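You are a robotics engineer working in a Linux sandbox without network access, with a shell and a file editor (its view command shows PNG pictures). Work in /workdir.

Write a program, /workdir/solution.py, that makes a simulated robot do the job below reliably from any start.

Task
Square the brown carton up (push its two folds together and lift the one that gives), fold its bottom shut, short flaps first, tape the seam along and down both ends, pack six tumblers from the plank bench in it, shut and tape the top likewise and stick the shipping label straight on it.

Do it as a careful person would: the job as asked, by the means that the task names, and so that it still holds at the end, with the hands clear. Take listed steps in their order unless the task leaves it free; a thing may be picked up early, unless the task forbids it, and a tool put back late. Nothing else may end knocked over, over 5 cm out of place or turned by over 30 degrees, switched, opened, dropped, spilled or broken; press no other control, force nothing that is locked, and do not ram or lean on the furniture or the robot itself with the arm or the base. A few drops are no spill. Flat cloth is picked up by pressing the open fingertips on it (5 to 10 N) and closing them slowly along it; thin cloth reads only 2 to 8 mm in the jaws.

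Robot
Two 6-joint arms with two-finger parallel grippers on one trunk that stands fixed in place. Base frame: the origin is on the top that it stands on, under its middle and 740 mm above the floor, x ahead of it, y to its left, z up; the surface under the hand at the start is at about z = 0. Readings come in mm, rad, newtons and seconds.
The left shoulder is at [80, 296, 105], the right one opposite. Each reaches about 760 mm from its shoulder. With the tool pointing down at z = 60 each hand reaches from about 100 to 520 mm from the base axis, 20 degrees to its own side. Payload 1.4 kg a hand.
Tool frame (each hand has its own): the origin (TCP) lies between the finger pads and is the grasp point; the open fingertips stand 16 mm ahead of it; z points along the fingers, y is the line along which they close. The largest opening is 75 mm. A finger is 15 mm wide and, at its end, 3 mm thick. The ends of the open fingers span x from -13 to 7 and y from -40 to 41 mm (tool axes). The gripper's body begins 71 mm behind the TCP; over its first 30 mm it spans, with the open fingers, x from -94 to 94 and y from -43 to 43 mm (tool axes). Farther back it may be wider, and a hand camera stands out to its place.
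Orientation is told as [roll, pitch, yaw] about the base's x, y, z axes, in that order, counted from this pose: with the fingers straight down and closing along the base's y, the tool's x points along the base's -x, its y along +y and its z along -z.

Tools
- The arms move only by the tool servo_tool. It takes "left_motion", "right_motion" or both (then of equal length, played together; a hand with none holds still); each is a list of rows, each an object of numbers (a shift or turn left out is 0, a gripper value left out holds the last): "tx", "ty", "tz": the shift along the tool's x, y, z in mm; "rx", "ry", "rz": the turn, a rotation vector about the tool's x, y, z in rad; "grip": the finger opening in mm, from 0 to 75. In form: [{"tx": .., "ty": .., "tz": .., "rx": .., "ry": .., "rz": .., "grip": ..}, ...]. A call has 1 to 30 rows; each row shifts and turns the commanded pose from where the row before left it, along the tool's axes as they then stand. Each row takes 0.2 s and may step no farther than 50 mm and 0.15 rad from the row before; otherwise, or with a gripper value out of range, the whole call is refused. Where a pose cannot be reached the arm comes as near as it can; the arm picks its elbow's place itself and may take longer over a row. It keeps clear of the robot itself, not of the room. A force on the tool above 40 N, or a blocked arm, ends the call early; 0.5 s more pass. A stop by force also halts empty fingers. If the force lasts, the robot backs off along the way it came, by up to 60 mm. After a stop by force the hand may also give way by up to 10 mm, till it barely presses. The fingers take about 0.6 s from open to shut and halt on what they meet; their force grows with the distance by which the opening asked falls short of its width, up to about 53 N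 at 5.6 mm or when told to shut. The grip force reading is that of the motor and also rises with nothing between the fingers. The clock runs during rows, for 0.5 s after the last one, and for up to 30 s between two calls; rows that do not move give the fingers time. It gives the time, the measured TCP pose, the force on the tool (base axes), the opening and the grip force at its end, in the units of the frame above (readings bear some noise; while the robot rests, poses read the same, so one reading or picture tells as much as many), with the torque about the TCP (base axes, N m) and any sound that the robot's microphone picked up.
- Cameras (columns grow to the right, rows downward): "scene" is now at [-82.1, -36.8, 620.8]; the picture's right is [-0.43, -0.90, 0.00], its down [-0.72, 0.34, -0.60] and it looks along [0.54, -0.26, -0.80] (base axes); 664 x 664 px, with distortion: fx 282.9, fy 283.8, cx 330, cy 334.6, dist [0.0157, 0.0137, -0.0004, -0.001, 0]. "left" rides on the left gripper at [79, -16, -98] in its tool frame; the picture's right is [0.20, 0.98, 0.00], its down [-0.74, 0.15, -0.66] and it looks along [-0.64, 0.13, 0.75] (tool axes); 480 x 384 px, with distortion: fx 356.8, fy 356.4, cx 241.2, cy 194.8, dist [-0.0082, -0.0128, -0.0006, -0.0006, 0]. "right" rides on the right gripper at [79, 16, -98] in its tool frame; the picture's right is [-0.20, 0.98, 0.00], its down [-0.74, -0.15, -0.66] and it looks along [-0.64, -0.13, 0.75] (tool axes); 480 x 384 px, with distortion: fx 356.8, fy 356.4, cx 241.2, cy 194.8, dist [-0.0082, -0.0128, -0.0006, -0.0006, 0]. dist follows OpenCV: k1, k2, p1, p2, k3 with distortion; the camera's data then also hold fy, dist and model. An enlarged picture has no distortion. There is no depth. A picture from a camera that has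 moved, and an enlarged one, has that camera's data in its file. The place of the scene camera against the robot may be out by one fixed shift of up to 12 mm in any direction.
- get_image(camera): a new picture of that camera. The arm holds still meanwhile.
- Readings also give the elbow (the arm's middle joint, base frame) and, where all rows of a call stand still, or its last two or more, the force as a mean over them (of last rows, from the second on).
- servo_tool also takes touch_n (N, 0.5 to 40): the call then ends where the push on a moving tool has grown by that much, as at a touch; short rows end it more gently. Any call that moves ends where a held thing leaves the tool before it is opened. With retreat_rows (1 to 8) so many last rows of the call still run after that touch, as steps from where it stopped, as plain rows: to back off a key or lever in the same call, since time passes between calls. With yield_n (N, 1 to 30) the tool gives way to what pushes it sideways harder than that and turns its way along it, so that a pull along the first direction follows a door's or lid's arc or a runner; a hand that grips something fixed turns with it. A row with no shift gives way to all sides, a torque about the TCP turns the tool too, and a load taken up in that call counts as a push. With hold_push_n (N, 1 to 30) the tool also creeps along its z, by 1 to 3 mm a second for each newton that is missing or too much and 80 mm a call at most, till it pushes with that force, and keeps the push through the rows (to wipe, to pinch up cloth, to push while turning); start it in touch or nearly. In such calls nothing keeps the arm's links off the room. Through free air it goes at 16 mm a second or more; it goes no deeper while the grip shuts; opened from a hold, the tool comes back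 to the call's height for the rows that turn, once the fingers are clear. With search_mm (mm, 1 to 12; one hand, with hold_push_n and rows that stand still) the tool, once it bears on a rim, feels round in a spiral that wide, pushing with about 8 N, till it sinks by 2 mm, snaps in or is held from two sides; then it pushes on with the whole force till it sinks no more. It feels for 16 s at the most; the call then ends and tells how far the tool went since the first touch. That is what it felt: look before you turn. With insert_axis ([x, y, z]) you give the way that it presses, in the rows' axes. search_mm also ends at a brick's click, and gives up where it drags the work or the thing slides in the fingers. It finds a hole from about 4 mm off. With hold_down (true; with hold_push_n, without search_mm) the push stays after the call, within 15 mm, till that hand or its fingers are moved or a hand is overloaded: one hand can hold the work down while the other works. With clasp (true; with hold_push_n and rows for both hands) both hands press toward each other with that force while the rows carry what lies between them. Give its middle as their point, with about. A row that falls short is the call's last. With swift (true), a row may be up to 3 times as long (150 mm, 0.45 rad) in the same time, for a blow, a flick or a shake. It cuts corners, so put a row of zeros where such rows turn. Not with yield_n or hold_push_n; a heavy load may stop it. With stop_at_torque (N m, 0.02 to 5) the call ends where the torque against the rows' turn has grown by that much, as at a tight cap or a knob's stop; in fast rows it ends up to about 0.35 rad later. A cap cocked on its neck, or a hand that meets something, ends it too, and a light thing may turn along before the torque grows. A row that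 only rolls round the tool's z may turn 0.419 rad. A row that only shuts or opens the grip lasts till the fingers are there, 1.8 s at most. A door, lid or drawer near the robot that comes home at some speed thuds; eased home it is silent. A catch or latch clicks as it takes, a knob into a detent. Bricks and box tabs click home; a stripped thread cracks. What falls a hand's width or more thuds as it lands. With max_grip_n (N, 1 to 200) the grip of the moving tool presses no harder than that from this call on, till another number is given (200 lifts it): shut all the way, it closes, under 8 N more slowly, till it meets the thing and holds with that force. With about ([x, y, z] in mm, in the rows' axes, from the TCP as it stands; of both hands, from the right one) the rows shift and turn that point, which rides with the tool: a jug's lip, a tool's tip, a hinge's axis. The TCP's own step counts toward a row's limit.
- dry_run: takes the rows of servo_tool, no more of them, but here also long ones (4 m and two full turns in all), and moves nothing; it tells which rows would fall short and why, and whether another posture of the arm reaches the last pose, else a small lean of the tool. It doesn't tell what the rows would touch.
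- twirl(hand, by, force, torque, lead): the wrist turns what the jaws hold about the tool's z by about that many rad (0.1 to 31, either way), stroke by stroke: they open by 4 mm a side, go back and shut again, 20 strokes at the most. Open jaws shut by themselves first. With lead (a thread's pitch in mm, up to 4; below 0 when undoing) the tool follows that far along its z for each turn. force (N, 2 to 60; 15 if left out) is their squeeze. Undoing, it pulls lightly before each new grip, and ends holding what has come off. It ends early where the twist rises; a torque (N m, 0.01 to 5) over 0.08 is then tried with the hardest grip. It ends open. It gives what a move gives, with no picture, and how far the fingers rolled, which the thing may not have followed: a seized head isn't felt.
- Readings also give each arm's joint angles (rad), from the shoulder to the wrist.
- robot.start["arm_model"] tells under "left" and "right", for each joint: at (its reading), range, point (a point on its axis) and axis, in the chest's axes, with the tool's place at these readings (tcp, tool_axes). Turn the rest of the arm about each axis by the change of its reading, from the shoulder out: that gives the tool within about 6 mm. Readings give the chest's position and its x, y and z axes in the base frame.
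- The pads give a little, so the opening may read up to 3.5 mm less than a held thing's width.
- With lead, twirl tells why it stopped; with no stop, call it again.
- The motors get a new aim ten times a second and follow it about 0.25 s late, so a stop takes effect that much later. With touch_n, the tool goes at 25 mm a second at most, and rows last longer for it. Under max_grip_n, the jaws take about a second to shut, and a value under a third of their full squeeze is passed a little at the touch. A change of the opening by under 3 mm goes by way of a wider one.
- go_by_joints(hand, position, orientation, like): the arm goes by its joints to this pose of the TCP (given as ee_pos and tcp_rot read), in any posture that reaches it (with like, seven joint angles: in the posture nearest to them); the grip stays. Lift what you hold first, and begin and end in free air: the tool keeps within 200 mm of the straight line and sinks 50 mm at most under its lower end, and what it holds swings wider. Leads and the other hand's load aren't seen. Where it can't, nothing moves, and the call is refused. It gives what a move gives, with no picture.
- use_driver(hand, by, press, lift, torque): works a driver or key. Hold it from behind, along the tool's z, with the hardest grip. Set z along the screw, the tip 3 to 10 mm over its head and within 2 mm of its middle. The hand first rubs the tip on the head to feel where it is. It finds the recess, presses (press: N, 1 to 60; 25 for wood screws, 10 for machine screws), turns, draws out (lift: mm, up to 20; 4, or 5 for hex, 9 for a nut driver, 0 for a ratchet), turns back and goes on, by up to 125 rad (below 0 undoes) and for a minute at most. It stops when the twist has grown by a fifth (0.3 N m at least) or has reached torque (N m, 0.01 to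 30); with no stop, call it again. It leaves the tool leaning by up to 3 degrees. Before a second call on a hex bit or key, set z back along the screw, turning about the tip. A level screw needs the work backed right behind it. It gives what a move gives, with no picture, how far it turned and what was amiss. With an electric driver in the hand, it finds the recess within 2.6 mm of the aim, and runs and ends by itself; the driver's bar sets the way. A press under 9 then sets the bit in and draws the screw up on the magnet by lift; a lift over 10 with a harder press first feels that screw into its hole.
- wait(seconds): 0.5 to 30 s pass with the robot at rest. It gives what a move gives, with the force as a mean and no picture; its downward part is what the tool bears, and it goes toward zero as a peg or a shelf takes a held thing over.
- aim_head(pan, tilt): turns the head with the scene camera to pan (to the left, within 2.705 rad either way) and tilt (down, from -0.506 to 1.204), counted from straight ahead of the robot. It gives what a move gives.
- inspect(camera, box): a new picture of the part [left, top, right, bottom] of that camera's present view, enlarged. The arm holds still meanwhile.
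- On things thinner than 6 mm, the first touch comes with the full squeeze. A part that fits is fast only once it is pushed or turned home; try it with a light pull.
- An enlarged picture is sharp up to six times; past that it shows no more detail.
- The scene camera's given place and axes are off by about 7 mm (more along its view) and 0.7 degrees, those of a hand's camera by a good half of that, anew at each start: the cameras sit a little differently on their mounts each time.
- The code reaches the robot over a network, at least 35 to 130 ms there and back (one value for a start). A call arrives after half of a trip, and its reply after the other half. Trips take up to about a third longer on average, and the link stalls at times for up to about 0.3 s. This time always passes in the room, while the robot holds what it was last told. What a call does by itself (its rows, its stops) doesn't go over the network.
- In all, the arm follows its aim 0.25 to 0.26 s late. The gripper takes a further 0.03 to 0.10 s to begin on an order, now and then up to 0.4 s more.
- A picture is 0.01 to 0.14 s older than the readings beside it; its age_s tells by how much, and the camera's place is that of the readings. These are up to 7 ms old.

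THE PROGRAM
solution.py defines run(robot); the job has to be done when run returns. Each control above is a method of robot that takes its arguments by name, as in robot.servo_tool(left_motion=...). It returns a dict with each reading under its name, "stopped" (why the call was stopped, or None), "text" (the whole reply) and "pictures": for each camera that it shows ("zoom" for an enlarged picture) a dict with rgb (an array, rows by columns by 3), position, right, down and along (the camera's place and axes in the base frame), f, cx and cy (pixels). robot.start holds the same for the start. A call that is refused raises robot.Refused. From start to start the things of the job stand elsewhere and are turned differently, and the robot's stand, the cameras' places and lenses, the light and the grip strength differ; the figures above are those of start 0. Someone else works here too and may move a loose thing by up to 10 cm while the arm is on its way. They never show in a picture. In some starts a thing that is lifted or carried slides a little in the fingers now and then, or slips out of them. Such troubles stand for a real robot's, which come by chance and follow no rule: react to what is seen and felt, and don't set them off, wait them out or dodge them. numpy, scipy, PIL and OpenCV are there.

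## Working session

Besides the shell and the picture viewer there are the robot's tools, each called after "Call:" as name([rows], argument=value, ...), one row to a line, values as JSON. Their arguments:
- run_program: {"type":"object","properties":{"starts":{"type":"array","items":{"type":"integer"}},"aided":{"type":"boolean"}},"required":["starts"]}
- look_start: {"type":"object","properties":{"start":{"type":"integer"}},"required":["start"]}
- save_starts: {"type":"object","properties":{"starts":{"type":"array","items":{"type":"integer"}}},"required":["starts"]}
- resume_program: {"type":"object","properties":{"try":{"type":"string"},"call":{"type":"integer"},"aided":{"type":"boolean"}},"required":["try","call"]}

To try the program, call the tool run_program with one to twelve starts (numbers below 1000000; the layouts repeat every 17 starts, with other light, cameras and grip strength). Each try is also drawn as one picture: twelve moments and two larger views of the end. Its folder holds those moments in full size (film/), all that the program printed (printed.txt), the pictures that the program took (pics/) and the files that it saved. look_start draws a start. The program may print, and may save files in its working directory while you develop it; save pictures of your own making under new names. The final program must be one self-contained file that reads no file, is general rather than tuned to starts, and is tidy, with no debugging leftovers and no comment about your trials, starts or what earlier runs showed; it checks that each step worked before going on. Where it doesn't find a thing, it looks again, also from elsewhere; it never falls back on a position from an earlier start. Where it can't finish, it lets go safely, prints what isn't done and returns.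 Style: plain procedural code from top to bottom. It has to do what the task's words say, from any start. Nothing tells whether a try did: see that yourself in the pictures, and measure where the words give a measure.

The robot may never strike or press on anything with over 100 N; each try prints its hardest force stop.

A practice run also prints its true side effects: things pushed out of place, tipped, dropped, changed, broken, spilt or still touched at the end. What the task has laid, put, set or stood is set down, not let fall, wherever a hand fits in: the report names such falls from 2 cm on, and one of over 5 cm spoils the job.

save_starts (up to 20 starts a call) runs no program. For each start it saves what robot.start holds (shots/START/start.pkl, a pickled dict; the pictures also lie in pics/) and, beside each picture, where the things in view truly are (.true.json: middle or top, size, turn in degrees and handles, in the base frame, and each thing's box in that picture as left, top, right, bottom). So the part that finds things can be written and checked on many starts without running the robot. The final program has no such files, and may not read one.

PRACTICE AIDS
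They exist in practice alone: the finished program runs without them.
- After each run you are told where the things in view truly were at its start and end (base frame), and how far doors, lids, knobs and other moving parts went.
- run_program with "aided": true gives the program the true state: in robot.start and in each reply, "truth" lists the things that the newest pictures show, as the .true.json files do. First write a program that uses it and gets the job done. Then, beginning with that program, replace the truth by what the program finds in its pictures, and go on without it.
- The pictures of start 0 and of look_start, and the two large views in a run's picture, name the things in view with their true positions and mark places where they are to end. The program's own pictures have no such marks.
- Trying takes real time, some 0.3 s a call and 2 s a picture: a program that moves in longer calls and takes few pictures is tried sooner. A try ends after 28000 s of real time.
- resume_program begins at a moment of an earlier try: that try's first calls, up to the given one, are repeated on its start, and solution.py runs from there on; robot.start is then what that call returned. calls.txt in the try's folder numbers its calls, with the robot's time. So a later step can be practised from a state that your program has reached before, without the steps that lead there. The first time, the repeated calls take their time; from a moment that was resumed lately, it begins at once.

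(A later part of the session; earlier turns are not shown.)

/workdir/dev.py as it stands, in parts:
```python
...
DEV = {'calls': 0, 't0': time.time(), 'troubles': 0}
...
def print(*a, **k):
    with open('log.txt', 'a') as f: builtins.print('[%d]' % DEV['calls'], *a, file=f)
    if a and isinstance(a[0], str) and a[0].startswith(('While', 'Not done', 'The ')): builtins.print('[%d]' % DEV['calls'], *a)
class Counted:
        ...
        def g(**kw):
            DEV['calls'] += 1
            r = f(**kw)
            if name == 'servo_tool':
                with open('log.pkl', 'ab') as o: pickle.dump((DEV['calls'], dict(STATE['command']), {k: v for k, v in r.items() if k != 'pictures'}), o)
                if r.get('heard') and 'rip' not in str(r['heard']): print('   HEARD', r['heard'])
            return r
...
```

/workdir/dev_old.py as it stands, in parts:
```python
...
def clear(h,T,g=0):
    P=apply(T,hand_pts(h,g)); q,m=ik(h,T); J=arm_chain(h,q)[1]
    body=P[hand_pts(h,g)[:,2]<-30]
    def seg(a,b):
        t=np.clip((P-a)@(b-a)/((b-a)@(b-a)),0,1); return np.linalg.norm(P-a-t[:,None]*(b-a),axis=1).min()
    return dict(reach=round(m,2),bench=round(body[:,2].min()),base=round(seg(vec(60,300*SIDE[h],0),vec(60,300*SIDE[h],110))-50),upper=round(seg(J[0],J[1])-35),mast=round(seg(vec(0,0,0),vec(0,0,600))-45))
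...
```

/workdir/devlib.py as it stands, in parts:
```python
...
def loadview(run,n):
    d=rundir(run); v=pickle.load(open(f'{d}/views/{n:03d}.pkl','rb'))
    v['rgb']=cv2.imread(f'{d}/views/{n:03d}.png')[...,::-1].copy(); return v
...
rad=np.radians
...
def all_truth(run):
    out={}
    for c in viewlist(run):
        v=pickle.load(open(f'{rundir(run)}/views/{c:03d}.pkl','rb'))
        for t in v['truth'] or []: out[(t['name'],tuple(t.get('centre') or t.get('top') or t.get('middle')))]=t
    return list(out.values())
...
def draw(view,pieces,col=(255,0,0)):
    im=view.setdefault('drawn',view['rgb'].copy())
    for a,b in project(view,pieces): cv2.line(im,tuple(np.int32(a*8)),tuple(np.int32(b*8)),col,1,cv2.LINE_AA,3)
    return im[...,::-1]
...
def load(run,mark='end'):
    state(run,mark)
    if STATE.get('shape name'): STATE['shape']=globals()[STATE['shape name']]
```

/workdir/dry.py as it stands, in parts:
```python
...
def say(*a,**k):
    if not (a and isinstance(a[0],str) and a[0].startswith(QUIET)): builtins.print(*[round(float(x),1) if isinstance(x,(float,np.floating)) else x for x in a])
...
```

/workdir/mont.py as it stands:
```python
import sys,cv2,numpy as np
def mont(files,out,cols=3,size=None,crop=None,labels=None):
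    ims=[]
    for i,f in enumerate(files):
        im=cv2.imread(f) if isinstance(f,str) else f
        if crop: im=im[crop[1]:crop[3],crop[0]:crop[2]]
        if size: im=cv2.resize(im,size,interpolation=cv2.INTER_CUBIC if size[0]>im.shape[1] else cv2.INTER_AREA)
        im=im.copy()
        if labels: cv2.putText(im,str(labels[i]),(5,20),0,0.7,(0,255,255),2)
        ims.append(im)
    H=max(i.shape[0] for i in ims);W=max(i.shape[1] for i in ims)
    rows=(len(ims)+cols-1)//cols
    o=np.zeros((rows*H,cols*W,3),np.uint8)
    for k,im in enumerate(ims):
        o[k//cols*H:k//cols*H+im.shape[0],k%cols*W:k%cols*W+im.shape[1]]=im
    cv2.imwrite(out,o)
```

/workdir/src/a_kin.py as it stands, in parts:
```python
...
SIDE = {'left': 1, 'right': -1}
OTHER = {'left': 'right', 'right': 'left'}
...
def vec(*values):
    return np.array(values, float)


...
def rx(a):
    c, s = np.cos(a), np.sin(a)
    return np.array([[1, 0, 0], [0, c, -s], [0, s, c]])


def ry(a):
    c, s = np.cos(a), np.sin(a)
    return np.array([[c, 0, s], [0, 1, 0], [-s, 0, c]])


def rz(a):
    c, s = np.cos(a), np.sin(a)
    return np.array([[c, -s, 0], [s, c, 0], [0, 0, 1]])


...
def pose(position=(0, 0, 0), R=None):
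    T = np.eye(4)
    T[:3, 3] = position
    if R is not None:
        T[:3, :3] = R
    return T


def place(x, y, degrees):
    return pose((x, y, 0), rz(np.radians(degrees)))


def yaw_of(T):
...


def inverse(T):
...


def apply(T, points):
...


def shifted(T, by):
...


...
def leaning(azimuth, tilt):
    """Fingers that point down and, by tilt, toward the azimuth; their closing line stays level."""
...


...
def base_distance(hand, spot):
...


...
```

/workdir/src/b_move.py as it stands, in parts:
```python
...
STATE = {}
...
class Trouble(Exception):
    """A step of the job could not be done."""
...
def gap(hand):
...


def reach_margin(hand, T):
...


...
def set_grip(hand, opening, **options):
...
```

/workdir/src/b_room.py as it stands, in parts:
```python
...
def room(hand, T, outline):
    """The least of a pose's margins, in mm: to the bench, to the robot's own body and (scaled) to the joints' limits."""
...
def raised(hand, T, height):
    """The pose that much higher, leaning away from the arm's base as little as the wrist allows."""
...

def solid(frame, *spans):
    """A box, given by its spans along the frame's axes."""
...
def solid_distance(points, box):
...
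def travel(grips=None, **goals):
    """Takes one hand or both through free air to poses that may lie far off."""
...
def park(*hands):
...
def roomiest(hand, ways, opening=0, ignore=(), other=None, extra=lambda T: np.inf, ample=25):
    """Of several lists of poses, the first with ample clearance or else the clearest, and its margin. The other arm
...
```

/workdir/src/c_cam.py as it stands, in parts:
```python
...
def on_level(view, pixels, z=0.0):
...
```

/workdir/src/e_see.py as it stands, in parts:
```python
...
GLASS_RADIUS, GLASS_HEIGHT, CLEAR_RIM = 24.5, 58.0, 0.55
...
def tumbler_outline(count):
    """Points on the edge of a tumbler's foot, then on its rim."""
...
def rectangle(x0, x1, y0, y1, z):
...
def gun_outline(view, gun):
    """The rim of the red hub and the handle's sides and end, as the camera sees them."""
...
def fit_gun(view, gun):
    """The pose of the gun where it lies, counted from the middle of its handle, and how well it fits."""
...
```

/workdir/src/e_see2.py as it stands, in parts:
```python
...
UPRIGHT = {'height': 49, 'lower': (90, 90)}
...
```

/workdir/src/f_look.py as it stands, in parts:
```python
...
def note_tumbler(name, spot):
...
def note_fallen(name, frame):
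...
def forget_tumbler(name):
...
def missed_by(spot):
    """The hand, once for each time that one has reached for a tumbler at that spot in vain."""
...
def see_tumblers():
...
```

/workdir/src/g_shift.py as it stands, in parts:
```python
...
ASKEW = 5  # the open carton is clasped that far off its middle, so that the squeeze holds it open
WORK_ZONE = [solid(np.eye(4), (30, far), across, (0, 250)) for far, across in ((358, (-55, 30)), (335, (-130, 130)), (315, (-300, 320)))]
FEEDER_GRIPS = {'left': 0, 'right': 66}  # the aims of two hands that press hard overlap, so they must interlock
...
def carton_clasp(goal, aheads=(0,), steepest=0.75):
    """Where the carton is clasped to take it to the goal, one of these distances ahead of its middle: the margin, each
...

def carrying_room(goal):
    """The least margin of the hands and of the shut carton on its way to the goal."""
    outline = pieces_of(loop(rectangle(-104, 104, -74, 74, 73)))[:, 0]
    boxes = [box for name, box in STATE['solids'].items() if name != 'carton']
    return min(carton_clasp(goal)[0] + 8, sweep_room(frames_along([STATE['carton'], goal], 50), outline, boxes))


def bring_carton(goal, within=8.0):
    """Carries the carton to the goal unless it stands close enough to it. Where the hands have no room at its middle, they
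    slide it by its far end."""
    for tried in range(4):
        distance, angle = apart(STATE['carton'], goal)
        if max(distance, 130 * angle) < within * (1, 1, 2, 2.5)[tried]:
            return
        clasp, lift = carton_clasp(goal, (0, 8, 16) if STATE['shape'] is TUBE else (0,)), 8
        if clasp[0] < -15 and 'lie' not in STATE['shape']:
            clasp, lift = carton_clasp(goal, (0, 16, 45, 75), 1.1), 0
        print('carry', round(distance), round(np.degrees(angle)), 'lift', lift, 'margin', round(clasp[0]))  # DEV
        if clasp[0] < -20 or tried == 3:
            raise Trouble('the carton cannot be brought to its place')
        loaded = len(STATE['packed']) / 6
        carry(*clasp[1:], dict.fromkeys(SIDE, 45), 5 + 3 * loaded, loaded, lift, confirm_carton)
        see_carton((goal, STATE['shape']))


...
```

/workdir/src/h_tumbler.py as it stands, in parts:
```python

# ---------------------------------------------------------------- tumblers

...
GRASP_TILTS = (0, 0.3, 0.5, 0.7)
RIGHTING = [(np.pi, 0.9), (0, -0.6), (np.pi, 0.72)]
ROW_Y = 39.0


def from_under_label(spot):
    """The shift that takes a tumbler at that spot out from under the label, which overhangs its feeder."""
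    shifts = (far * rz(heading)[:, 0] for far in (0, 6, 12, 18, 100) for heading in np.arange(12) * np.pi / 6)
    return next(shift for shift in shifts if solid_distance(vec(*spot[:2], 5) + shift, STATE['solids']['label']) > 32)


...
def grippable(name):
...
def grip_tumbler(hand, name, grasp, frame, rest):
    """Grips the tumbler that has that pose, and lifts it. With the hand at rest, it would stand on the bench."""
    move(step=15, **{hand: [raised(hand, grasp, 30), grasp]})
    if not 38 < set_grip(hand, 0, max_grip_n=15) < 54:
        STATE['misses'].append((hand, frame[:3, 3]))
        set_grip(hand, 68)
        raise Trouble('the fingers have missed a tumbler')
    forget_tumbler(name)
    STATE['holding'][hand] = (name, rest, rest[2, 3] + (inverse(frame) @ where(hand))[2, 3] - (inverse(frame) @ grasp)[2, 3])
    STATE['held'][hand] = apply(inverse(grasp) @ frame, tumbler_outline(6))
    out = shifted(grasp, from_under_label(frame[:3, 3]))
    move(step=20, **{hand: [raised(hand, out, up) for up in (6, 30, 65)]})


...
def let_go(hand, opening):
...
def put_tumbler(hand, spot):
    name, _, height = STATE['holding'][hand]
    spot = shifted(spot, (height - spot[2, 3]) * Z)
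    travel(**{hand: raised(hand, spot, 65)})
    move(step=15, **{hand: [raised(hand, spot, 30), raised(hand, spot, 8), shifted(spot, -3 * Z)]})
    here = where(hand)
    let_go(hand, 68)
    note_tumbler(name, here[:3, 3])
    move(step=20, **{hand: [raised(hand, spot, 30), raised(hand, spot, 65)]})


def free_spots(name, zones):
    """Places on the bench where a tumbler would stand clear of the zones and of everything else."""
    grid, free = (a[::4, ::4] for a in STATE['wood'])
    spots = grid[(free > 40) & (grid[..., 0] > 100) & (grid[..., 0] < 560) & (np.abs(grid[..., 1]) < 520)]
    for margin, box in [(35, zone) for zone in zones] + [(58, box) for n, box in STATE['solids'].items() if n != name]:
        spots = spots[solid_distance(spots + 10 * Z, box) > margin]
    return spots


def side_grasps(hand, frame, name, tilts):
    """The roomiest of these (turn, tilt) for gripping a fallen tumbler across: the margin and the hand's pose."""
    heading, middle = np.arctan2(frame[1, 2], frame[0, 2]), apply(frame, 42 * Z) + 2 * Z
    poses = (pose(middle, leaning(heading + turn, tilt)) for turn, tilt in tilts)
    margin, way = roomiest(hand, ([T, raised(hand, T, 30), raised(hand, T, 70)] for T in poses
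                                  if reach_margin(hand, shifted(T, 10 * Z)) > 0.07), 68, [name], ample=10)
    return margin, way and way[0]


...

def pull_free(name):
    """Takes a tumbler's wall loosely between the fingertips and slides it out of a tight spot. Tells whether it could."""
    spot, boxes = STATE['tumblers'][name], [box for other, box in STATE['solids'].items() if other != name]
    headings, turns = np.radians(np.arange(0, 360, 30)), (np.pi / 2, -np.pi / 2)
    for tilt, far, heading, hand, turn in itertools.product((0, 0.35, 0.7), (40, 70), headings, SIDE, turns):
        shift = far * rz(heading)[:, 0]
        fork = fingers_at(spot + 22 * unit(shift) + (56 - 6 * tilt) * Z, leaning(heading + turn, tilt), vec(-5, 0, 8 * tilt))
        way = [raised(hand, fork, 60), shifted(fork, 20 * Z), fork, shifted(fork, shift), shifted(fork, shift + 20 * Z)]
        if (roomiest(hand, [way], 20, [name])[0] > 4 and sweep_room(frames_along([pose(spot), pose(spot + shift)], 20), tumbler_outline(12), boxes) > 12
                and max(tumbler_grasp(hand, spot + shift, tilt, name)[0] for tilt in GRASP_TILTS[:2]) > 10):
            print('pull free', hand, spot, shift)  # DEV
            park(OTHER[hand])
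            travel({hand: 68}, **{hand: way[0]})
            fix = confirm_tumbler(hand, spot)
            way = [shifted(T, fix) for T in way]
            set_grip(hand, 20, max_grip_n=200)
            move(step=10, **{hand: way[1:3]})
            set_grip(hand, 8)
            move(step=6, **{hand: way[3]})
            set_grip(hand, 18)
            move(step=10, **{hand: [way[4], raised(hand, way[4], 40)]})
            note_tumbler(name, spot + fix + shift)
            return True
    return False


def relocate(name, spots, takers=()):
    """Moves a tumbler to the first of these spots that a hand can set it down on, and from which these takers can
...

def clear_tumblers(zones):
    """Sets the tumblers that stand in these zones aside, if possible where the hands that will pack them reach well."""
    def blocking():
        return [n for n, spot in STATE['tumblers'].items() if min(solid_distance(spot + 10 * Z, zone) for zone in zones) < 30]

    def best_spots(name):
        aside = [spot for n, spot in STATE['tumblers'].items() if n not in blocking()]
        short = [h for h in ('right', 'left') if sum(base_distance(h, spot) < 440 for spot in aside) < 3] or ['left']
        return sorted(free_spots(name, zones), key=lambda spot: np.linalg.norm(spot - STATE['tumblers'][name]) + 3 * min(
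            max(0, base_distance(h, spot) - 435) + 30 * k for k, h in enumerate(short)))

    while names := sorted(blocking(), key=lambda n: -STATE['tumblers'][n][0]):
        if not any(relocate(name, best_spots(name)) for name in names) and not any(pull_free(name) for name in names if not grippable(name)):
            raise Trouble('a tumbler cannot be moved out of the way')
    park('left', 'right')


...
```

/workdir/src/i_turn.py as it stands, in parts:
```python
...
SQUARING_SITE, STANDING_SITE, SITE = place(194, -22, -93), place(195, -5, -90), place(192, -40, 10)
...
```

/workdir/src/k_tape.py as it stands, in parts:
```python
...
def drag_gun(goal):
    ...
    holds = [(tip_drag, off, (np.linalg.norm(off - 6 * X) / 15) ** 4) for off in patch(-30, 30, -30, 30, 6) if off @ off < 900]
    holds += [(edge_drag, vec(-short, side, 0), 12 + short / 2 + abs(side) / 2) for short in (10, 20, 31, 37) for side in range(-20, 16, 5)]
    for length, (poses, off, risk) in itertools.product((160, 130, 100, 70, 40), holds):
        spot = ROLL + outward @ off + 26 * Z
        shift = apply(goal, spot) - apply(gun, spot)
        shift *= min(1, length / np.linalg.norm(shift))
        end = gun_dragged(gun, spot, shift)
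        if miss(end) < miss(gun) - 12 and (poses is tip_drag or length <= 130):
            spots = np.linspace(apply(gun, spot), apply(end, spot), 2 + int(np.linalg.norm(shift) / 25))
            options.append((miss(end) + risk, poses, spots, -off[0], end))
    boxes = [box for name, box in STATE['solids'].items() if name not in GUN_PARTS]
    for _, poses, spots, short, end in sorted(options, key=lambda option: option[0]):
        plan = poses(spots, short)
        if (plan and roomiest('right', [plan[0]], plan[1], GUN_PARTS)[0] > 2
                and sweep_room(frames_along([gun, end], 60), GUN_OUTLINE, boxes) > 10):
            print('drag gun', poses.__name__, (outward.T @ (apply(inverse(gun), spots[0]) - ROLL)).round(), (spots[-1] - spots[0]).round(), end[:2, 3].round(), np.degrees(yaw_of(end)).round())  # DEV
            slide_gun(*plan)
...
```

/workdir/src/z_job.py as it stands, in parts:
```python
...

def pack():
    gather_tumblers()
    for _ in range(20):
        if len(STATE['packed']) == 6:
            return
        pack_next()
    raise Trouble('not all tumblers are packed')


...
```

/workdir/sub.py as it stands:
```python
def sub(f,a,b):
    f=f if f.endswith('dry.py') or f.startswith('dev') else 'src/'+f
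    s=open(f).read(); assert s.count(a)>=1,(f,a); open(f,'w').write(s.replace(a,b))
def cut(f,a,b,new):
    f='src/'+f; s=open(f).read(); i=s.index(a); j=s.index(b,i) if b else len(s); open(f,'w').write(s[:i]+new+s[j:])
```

```bash
cd /workdir && cp -r src /tmp/src_103 && python3 - <<'E'
from sub import sub, cut
sub('h_tumbler.py',"""RIGHTING = [(np.pi, 0.9), (0, -0.6), (np.pi, 0.72)]
ROW_Y = 39.0
""","""ROW_Y = 39.0
# holds on a fallen tumbler, in its own frame: those from which it can be turned upright, and those for moving it only
LYING = pose(R=ry(-1.48))
RIGHTING = [LYING @ pose((42, 0, 6), leaning(turn, tilt)) for turn, tilt in ((np.pi, 0.9), (0, -0.6), (np.pi, 0.72))]
ACROSS = [LYING @ pose((along, 0, up), leaning(turn, tilt)) for along, up in ((42, 6), (42, 12), (18, 4), (18, 11))
          for tilt in (0, 0.35, 0.7, -0.35) for turn in (np.pi, 0)]
LENGTHWISE = [LYING @ pose((28, 0, 6), leaning(turn, tilt)) for tilt in (0.35, 0.1, 0.6, -0.3, 0.85, -0.55) for turn in (np.pi / 2, -np.pi / 2)]
""")
sub('h_tumbler.py',"if not 38 < set_grip(hand, 0, max_grip_n=15) < 54:","if not 36 < set_grip(hand, 0, max_grip_n=15) - 10 * abs(grasp[:3, 1] @ frame[:3, 2]) < 54:")
sub('h_tumbler.py',"""    let_go(hand, 68)
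    note_tumbler(name, here""","""    let_go(hand, 68 if gap(hand) < 52 else 75)
    note_tumbler(name, here""")
cut('h_tumbler.py','def side_grasps','def pull_free','')
sub('h_tumbler.py','def clear_tumblers(zones):','''def fallen_grasp(hand, frame, name, holds):
    """The roomiest of these holds on a fallen tumbler: the margin and the hand's pose."""
    margin, way = roomiest(hand, ([T, raised(hand, T, 30), raised(hand, T, 70)] for T in frame @ holds
                                  if reach_margin(hand, shifted(T, 10 * Z)) > 0.07), 70, [name], ample=10)
    return margin, way and way[0]


def resting_pose(hand, name, hold, upright):
    """Where the hand that holds a fallen tumbler so can stand it on the bench, or else lay it down so that a hand can."""
    frame = STATE['fallen'][name]
    spots = sorted(free_spots(name, []), key=lambda spot: abs(base_distance(hand, spot) - 400) + np.linalg.norm(spot - frame[:3, 3]) / 3)
    for spot, yaw in itertools.product(spots[:80:2] + spots[80:320:6], range(0, 360, 30)):
        there = place(*spot[:2], yaw) @ (np.eye(4) if upright else pose((-29, 0, frame[2, 3])) @ inverse(LYING))
        T = there @ hold
        if (reach_margin(hand, shifted(T, 10 * Z)) > 0.1 and roomiest(hand, [[T, raised(hand, T, 65)]], 70, [name])[0] > 9
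                and (upright or any(fallen_grasp(h, there, name, RIGHTING)[0] >= 10 for h in SIDE))):
            return T
    return None


def move_fallen(name, holds):
    """Lifts a fallen tumbler by one of these holds and sets it down at a free place. Tells whether there was room."""
    frame = STATE['fallen'][name]
    for hand in sorted(SIDE, key=missed_by(frame[:3, 3]).count):
        margin, grasp = fallen_grasp(hand, frame, name, holds)
        rest = resting_pose(hand, name, inverse(frame) @ grasp, holds is RIGHTING) if margin > 2 else None
        if rest is not None:
            print('stand up', hand, len(holds), round(margin), (inverse(LYING) @ inverse(frame) @ grasp)[:3, 2:].T.round(1).tolist())  # DEV
            park(OTHER[hand])
            travel({hand: 75 if holds is LENGTHWISE else 72}, **{hand: raised(hand, grasp, 70)})
            grip_tumbler(hand, name, grasp, frame, rest)
            put_tumbler(hand, rest)
            return True
    return False


def move_neighbour(name, within):
    """Moves the nearest standing tumbler away from a fallen one. Tells whether there was one that near."""
    middle = apply(STATE['fallen'][name], GLASS_HEIGHT / 2 * Z) * [1, 1, 0]
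    zone = solid(pose(middle), (-within, within), (-within, within), (0, 100))
    for other, spot in sorted(STATE['tumblers'].items(), key=lambda item: np.linalg.norm(item[1] - middle)):
        if np.linalg.norm(spot - middle) < within and (
                relocate(other, sorted(free_spots(other, [zone]), key=lambda there: np.linalg.norm(there - spot)))
                or not grippable(other) and pull_free(other)):
            return True
    return False


def gather_tumblers():
    """Finds the tumblers that are not packed yet, and stands up any that has fallen over. Where there is no room to do
    that at once, the tumbler or its neighbour is moved first."""
    for _ in range(8):
        see_tumblers()
        if not STATE['fallen']:
            return
        STATE['one is lost'] = True
        if not any(move_fallen(name, RIGHTING) or move_fallen(name, ACROSS) or move_neighbour(name, 90)
                   or move_fallen(name, LENGTHWISE) or move_neighbour(name, 170) for name in list(STATE['fallen'])):
            raise Trouble('no hand can stand a fallen tumbler up')
    raise Trouble('a tumbler does not stay upright')


def clear_tumblers(zones):''')
sub('k_tape.py',"2 + int(np.linalg.norm(shift) / 25))","2 + int(np.linalg.norm(shift) / (19 if poses is tip_drag else 25)))")
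E
grep -n "def leaning" -A6 src/*.py; grep -n "side_grasps\|stand_up" src/*.py *.py | head
cat > mcfall.py <<'E'
# how many fallen tumblers can be stood up?   python3 mcfall.py seed count
import sys,builtins
from devlib import *
import devlib
G=devlib.__dict__; G['print']=lambda *a,**k:None; say=builtins.print
rng=np.random.default_rng(int(sys.argv[1])); acts=[]
def put(h,T):
    name=acts[-1][1]; hold=acts[-1][2]; F=T@inverse(hold)
    if F[2,2]>0.5: note_tumbler(name,F[:3,3])
    else: note_fallen(name,F)
def grip(h,name,grasp,frame,rest): acts.append((h,name,inverse(frame)@grasp)); forget_tumbler(name)
def take(h,name,grasp): acts.append((h,name,None)); forget_tumbler(name)
def put2(h,T):
    if acts[-1][2] is None: note_tumbler(acts[-1][1],T[:3,3])
    else: put(h,T)
no=lambda *a,**k:None
G.update(grip_tumbler=grip,take_tumbler=take,put_tumbler=put2,travel=no,park=no,see_tumblers=no,move=no,set_grip=no,confirm_tumbler=lambda *a:0*Z)
marks=sorted(glob.glob('/workdir/runs/10[23]*/mark_turn_upright.pkl')+glob.glob('/workdir/runs/10[23]*/mark_make_room.pkl'))
ok=0;N=int(sys.argv[2]);fails=[]
for i in range(N):
    m=marks[rng.integers(len(marks))]; load(m.split('/')[-2],m.split('mark_')[1][:-4]); acts.clear(); STATE['misses']=[]
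    name=list(STATE['tumblers'])[rng.integers(6)]; spot=STATE['tumblers'][name]; forget_tumbler(name)
    def room_(F): return min((solid_distance(apply(F,tumbler_outline(10)),b).min(),n) for n,b in STATE['solids'].items() if n!='label')
    while True:
        goal=vec(200,-40,0)+[0,rng.normal()*60,0]; p=spot+(goal-spot)*rng.random()**2+np.r_[rng.normal(size=2)*25,0]
        F=place(*p[:2],rng.random()*360)@pose((-29,0,18.4),ry(1.48))
        if room_(F)[0]>0: break
    apex=apply(F,-145*Z)*[1,1,0]; s=rng.choice([-1,1]); R=pose(apex,rz(s*0.01))@pose(-apex)
    for k in range(int(rng.exponential(50))):
        if room_(R@F)[0]<0 or min(base_distance(h,apply(F,29*Z)) for h in SIDE)<90 or np.hypot(*apply(F,29*Z)[:2])<80: break
        F=R@F
    note_fallen(name,F); del STATE['solids'][name]; near=room_(F); note_fallen(name,F)
    try: gather_tumblers(); ok+=1; res='ok'
    except Trouble as e: res='FAIL '+str(e)[:12]; fails.append((m,name,F))
    kinds=''.join('n' if a[2] is None else 'L' if abs(a[2][2,1])>.5 else 'a' for a in acts)
    say(res,kinds,m.split('/')[-2][4:],m.split('mark_')[1][:4],apply(F,29*Z)[:2].round(),round(np.degrees(np.arctan2(F[1,2],F[0,2]))),round(near[0]),near[1],flush=True)
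say(ok,'of',N); pickle.dump(fails,open('/tmp/fails%s.pkl'%sys.argv[1],'wb'))
E
export OMP_NUM_THREADS=1 OPENBLAS_NUM_THREADS=1; time (python3 mcfall.py 1 120 > /tmp/f1.txt & python3 mcfall.py 2 120 > /tmp/f2.txt; wait); cat /tmp/f[12].txt | grep -v "^ok"; cat /tmp/f[12].txt | grep "^ok" | cut -d' ' -f2 | sort | uniq -c
```

```text
src/a_kin.py:93:def leaning(azimuth, tilt):
src/a_kin.py-94-    """Fingers that point down and, by tilt, toward the azimuth; their closing line stays level."""
src/a_kin.py-95-    return rz(azimuth) @ ry(-tilt) @ TOOL_DOWN
src/a_kin.py-96-
src/a_kin.py-97-
src/a_kin.py-98-def fingers_at(tip, R, point=TIP):
src/a_kin.py-99-    return pose(np.asarray(tip, float) - R @ point, R)
solution.py:1751:def side_grasps(hand, frame, name, tilts):
solution.py:1768:                and (upright or any(side_grasps(h, there, name, RIGHTING)[0] >= 10 for h in SIDE))):
solution.py:1773:def stand_up(name):
solution.py:1778:        margin, grasp = side_grasps(hand, frame, name, tilts)
solution.py:1796:        stand_up(next(iter(STATE['fallen'])))
FAIL no hand can   start139 turn [ 149. -286.] 132 125 carton
FAIL no hand can   start148 turn [144. 269.] 106 207 carton
FAIL no hand can   start153 turn [333. -80.] -52 0 carton
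FAIL no hand can  nn start153 make [492. 239.] 143 1 wall
FAIL no hand can  n start146 turn [252.  79.] 45 1 carton
FAIL no hand can   start156 turn [ 197. -141.] -14 0 carton
FAIL no hand can   start163 turn [ 159. -385.] 146 10 gun
FAIL no hand can   start163 turn [572. -89.] -86 4 leaflet
FAIL no hand can   start126 make [ 648. -251.] 39 2 leaflet
FAIL no hand can  nnn start136 turn [347. -16.] 13 7 tumbler 4
110 of 120
FAIL no hand can   start162 turn [ 569. -461.] -93 25 leaflet
FAIL no hand can   start163 turn [ 209. -148.] 149 0 carton
FAIL no hand can  nnnn start169 turn [336. -16.] -164 7 tumbler 2
FAIL no hand can   start148 turn [ 155. -156.] -106 0 carton
FAIL no hand can   start155 turn [324. -92.] -124 1 carton
FAIL no hand can   start128 turn [ 220. -146.] 57 0 carton
FAIL no hand can  nnn start169 turn [324. -38.] -87 1 carton
FAIL no hand can   start148 turn [107.  51.] 158 0 carton
112 of 120
     15 La
     79 a
     88 aa
      3 nLa
     11 na
     25 naa
      1 nnaa
real	0m28.286s
user	0m53.066s
sys	0m0.216s
```

```bash
cd /workdir && python3 - <<'E'
from sub import sub, cut
sub('h_tumbler.py','''def gather_tumblers():
    """Finds the tumblers that are not packed yet, and stands up any that has fallen over. Where there is no room to do
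    that at once, the tumbler or its neighbour is moved first."""''','''def move_carton_off(name):
    """Carries the open carton away from a tumbler that has rolled against it. Tells whether it could."""
    here, outline = STATE['carton'], apply(STATE['fallen'][name], tumbler_outline(12))
    if STATE['shape'] is UPRIGHT and solid_distance(outline, STATE['solids']['carton']).min() < 40:
        for goal in (shifted(here, s * far * Y) for far in (70, 100, 140, 180) for s in (1, -1)):
            if solid_distance(outline, solid(goal, (-104, 104), (-74, 74), (0, 100))).min() > 55 and carrying_room(goal) > 0:
                bring_carton(goal, 20)
                return True
    return False


def gather_tumblers():
    """Finds the tumblers that are not packed yet, and stands up any that has fallen over. Where there is no room to do
    that at once, the tumbler or what it lies against is moved first."""''')
sub('h_tumbler.py','''move_neighbour(name, 90)
                   or move_fallen(name, LENGTHWISE) or move_neighbour(name, 170) for name in list(STATE['fallen'])):''','''move_neighbour(name, 90)
                   or move_fallen(name, LENGTHWISE) or move_carton_off(name) or move_neighbour(name, 170)
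                   for name in list(STATE['fallen'])):''')
sub('h_tumbler.py',"""    for margin, box in [(35, zone) for zone in zones] +""","""    zones = zones + [solid(SITE, (-125, 125), (-95, 95), (0, 100))] * (STATE['shape'] is UPRIGHT)
    for margin, box in [(35, zone) for zone in zones] +""")
E
sed -i "s/^marks=/G['bring_carton']=lambda goal,w=0:(note_carton(goal,UPRIGHT),acts.append((0,0,None)))\nmarks=/" mcfall.py
grep -n "UPRIGHT =" src/*.py; grep -n "^SITE\|SITE,.*=" src/*.py
export OMP_NUM_THREADS=1 OPENBLAS_NUM_THREADS=1; time (python3 mcfall.py 1 120 > /tmp/f1.txt & python3 mcfall.py 2 120 > /tmp/f2.txt; wait); cat /tmp/f[12].txt | grep -v "^ok"; cat /tmp/f[12].txt | grep "^ok" | cut -d' ' -f2 | sort | uniq -c
```

```text
src/e_see2.py:82:UPRIGHT = {'height': 49, 'lower': (90, 90)}
src/i_turn.py:5:SQUARING_SITE, STANDING_SITE, SITE = place(194, -22, -93), place(195, -5, -90), place(192, -40, 10)
FAIL no hand can   start139 turn [ 149. -286.] 132 125 carton
FAIL no hand can   start148 turn [144. 269.] 106 207 carton
FAIL no hand can   start153 turn [333. -80.] -52 0 carton
FAIL no hand can  nn start153 make [492. 239.] 143 1 wall
FAIL no hand can  n start146 turn [252.  79.] 45 1 carton
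FAIL no hand can   start156 turn [ 197. -141.] -14 0 carton
FAIL no hand can   start163 turn [ 159. -385.] 146 10 gun
FAIL no hand can   start163 turn [572. -89.] -86 4 leaflet
FAIL no hand can   start126 make [ 648. -251.] 39 2 leaflet
FAIL no hand can  nnn start136 turn [347. -16.] 13 7 tumbler 4
110 of 120
FAIL no hand can   start162 turn [ 569. -461.] -93 25 leaflet
FAIL no hand can   start163 turn [ 209. -148.] 149 0 carton
FAIL no hand can  nnnn start169 turn [336. -16.] -164 7 tumbler 2
FAIL no hand can   start148 turn [ 155. -156.] -106 0 carton
FAIL no hand can   start155 turn [324. -92.] -124 1 carton
FAIL no hand can   start128 turn [ 220. -146.] 57 0 carton
FAIL no hand can  nnn start169 turn [324. -38.] -87 1 carton
FAIL no hand can   start148 turn [107.  51.] 158 0 carton
112 of 120
     15 La
     79 a
     88 aa
      3 nLa
     11 na
     25 naa
      1 nnaa
real	0m29.634s
user	0m55.244s
sys	0m0.192s
```

```bash
cd /workdir && cat > t3.py <<'E'
from devlib import *
for m,name,F in pickle.load(open('/tmp/fails1.pkl','rb'))+pickle.load(open('/tmp/fails2.pkl','rb')):
    load(m.split('/')[-2],m.split('mark_')[1][:-4]); forget_tumbler(name); note_fallen(name,F)
    outline=apply(F,tumbler_outline(12)); d=solid_distance(outline, STATE['solids']['carton']).min()
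    if d<40 and STATE['shape'] is UPRIGHT:
        here=STATE['carton']; out=[]
        for dy in (70,-70,100,-100,140,-140,180,-180):
            goal=shifted(here,dy*Y)
            if solid_distance(outline, solid(goal, (-104, 104), (-74, 74), (0, 100))).min() > 40: out.append((dy,round(carton_clasp(goal)[0]),round(carton_clasp(goal,(0,16,45,75),1.1)[0]),round(carrying_room(goal))))
        print(apply(inverse(here)@F,29*Z).round(),round(carton_clasp(here)[0]),out)
E
python3 t3.py
```

```text
[133. -65.  21.] 14 [(100, -29, 14, -21), (140, -21, 14, -13), (180, -49, 5, -41), (-180, -85, 14, -77)]
[ 81. 105.  21.] 14 [(-70, -36, 14, -28), (-100, -50, 14, -42), (-140, -65, 14, -57), (-180, -84, 8, -76)]
[  -9. -101.   21.] 6 [(70, -20, 9, -12), (100, -29, 7, -21), (140, -22, 7, -14), (180, -48, 7, -40)]
[159.  -3.  21.] 14 [(-100, -48, 14, -40), (140, -20, 14, -12), (-140, -66, 14, -58), (180, -47, 7, -39), (-180, -84, 14, -76)]
[   3. -111.   21.] 7 [(70, -24, 10, -16), (100, -36, 10, -28), (140, -29, 10, -21), (180, -52, 10, -44)]
[147.  -2.  21.] 14 [(140, -19, 14, -11), (-140, -66, 14, -58), (180, -46, 6, -38), (-180, -84, 14, -76)]
[ -53. -108.   21.] 10 [(70, -9, 7, -1), (100, -18, 7, -10), (140, -12, 7, -4), (180, -44, 10, -36)]
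[121. -71.  21.] 12 [(100, -52, 7, -44), (140, -40, 5, -32), (180, -64, 5, -56)]
[  11. -112.   21.] 6 [(70, -17, 9, -9), (100, -23, 7, -15), (140, -16, 6, -8), (180, -49, 7, -41)]
[132. -22.  21.] 14 [(140, -19, 14, -11), (180, -46, 6, -38), (-180, -84, 14, -76)]
[-67. 104.  21.] 14 [(-70, -37, 14, -29), (-100, -50, 14, -42), (-140, -63, 14, -55), (-180, -81, 14, -73)]
```

```bash
cd /workdir && python3 - <<'E'
from sub import sub, cut
sub('g_shift.py','''def carrying_room(goal):
    """The least margin of the hands and of the shut carton on its way to the goal."""''','''def carrying_room(goal, clasp=()):
    """The least margin of the hands and of the upright carton on its way to the goal."""''')
sub('g_shift.py',"    return min(carton_clasp(goal)[0] + 8,","    return min(carton_clasp(goal, *clasp)[0] + 8,")
sub('g_shift.py',"rectangle(-104, 104, -74, 74, 73)","rectangle(-104, 104, -74, 74, 40 if clasp else 73)")
sub('g_shift.py',"carton_clasp(goal, (0, 16, 45, 75), 1.1), 0","carton_clasp(goal, *FAR_CLASP), 0")
sub('g_shift.py',"WORK_ZONE = [","FAR_CLASP = ((0, 16, 45, 75), 1.1)\nWORK_ZONE = [")
sub('h_tumbler.py',"> 55 and carrying_room(goal) > 0:","> 45 and carrying_room(goal, FAR_CLASP) > 0:")
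sub('z_job.py',"""def pack():
    gather_tumblers()
""","""def pack():
    gather_tumblers()
    bring_carton(SITE, 14)
""")
E
grep -n "rectangle(-104" src/g_shift.py
export OMP_NUM_THREADS=1 OPENBLAS_NUM_THREADS=1; time (python3 mcfall.py 1 120 > /tmp/f1.txt & python3 mcfall.py 2 120 > /tmp/f2.txt; wait); cat /tmp/f[12].txt | grep -v "^ok"; cat /tmp/f[12].txt | grep "^ok" | cut -d' ' -f2 | sort | uniq -c; awk -F'[][]' '$2>=290 && $2<=460' runs/103_start154/log.txt | grep -v "C=(" | cut -c1-120 | grep "packed\|carton\|shoved"
```

```text
116:    outline = pieces_of(loop(rectangle(-104, 104, -74, 74, 40 if clasp else 73)))[:, 0]
FAIL no hand can   start139 turn [ 149. -286.] 132 125 carton
FAIL no hand can   start148 turn [144. 269.] 106 207 carton
FAIL no hand can  nn start153 make [492. 239.] 143 1 wall
FAIL no hand can   start163 turn [ 159. -385.] 146 10 gun
FAIL no hand can   start163 turn [572. -89.] -86 4 leaflet
FAIL no hand can   start126 make [ 648. -251.] 39 2 leaflet
114 of 120
FAIL no hand can   start162 turn [ 569. -461.] -93 25 leaflet
119 of 120
     15 La
     79 a
     88 aa
      4 nLa
     15 na
     29 naa
      3 nnaa
[293]    carton [190. -39.] 10.2 [0.9  0.93 2.5 ]
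[315]    packed left [44. 37. 61.] 1 47.7
[320]    shoved [44. 42. 43.]
[323]    carton [189. -38.] 9.5 [0.9  0.94 2.5 ]
[332]    packed right [ 44. -37.  62.] 1 47.8
[337]    shoved [ 45. -41.  42.]
[340]    carton [190. -39.] 9.9 [0.9  0.92 2.5 ]
[350]    packed left [-44.  37.  62.] 2 47.5
[355]    shoved [-44.  41.  41.]
[358]    carton [190. -39.] 9.3 [0.91 0.91 0.  ]
[367]    packed left [-1. 38. 60.] 3 46.8
[372]    carton [190. -39.] 9.5 [0.92 0.92 0.  ]
[381]    packed right [-44. -37.  60.] 1 45.9
[386]    shoved [-44. -41.  41.]
[389]    carton [190. -39.] 9.5 [0.9 0.9 0. ]
[398]    packed right [  0. -37.  55.] 1 47.4
[403]    carton [190. -39.] 9.4 [0.9  0.91 0.  ]
[437]    carton [191. -34.] 9.7 [0.81 0.65 0.83 2.5 ]
real	0m29.457s
user	0m55.906s
sys	0m0.166s
```

```bash
cd /workdir && sed -i 's/rectangle(-104, 104, -74, 74, 40 if clasp else 73)/rectangle(-104, 104, -74, 74, 40)/' src/g_shift.py && cat > t4.py <<'E'
from devlib import *
r='102_start148'; load(r)
print([t for t in all_truth(r) if 'gun' in t['name']])
v=loadview(r,566)
# plate corners in the picture (600 px scale)
uv=np.array([(262,229),(349,251),(312,380),(306,448),(281,452),(207,333)])*664/600
P=on_level(v,uv,57)
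for tilt in (0,0.06):
  G=pose((644,-316,29-130*tilt),rz(rad(146))@ry(-tilt)@rx(np.pi)); g,s=fit_gun(v,G); print(g[:3,3],np.degrees(yaw_of(g)),s)
print(apply(inverse(G),P).round())
o=gun_outline(v,G); cv2.imwrite('v/a.png',draw(v,np.stack([o,o+1],1),(0,255,0)))
E
python3 t4.py
```

```text
[{'name': 'red tape gun', 'centre': [687.0, -730.0, 29.0], 'size': [307.0, 125.0, 58.0], 'yaw': 33.0, 'tilt': 0, 'foot_top_z': [0.0, 58.0], 'handles': [[617.0, -795.0, 29.0]]}, {'name': 'red tape gun', 'centre': [601.0, -683.0, 29.0], 'size': [307.0, 125.0, 58.0], 'yaw': 26.0, 'tilt': 0, 'foot_top_z': [0.0, 58.0], 'handles': [[525.0, -740.0, 29.0]]}, {'name': 'red tape gun', 'centre': [399.0, -571.0, 29.0], 'size': [307.0, 125.0, 58.0], 'yaw': 10.0, 'tilt': 0, 'foot_top_z': [0.0, 58.0], 'handles': [[309.0, -603.0, 29.0]]}, {'name': 'red tape gun', 'centre': [396.0, -573.0, 123.0], 'size': [307.0, 125.0, 58.0], 'yaw': 10.0, 'tilt': 1, 'foot_top_z': [91.0, 155.0], 'handles': [[307.0, -606.0, 124.0]]}, {'name': 'red tape gun', 'centre': [362.0, -3.0, 344.0], 'size': [307.0, 125.0, 58.0], 'yaw': 18.0, 'tilt': 90, 'foot_top_z': [189.0, 499.0], 'handles': [[343.0, -7.0, 437.0]]}, {'name': 'red tape gun', 'centre': [278.0, -16.0, 318.0], 'size': [307.0, 125.0, 58.0], 'yaw': -51.0, 'tilt': 88, 'foot_top_z': [163.0, 473.0], 'handles': [[260.0, -17.0, 411.0]]}, {'name': 'red tape gun', 'centre': [-23.0, -80.0, 221.0], 'size': [307.0, 125.0, 58.0], 'yaw': 10.0, 'tilt': 88, 'foot_top_z': [97.0, 346.0], 'handles': [[-113.0, -96.0, 247.0]]}, {'name': 'red tape gun', 'centre': [400.0, -571.0, 29.0], 'size': [307.0, 125.0, 58.0], 'yaw': 10.0, 'tilt': 0, 'foot_top_z': [0.0, 58.0], 'handles': [[311.0, -604.0, 29.0]]}, {'name': 'red tape gun', 'centre': [398.0, -571.0, 124.0], 'size': [307.0, 125.0, 58.0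], 'yaw': 10.0, 'tilt': 1, 'foot_top_z': [92.0, 157.0], 'handles': [[309.0, -605.0, 126.0]]}, {'name': 'red tape gun', 'centre': [398.0, -571.0, 125.0], 'size': [307.0, 125.0, 58.0], 'yaw': 10.0, 'tilt': 1, 'foot_top_z': [92.0, 157.0], 'handles': [[309.0, -605.0, 126.0]]}, {'name': 'red tape gun', 'centre': [575.0, -250.0, 27.0], 'size': [307.0, 125.0, 58.0], 'yaw': 146.0, 'tilt': 176, 'foot_top_z': [-13.0, 68.0], 'handles': [[644.0, -316.0, 21.0]]}]
[ 637.84 -316.58   29.  ] 145.96059723753515 0.33962264150943394
[ 673.46 -331.21   19.22] 154.67843806754993 0.24528301886792453
[[ 63.  37. -32.]
 [ 65. -18. -32.]
 [178. -29. -25.]
 [229. -41. -22.]
 [236. -29. -22.]
 [162.  39. -26.]]
```

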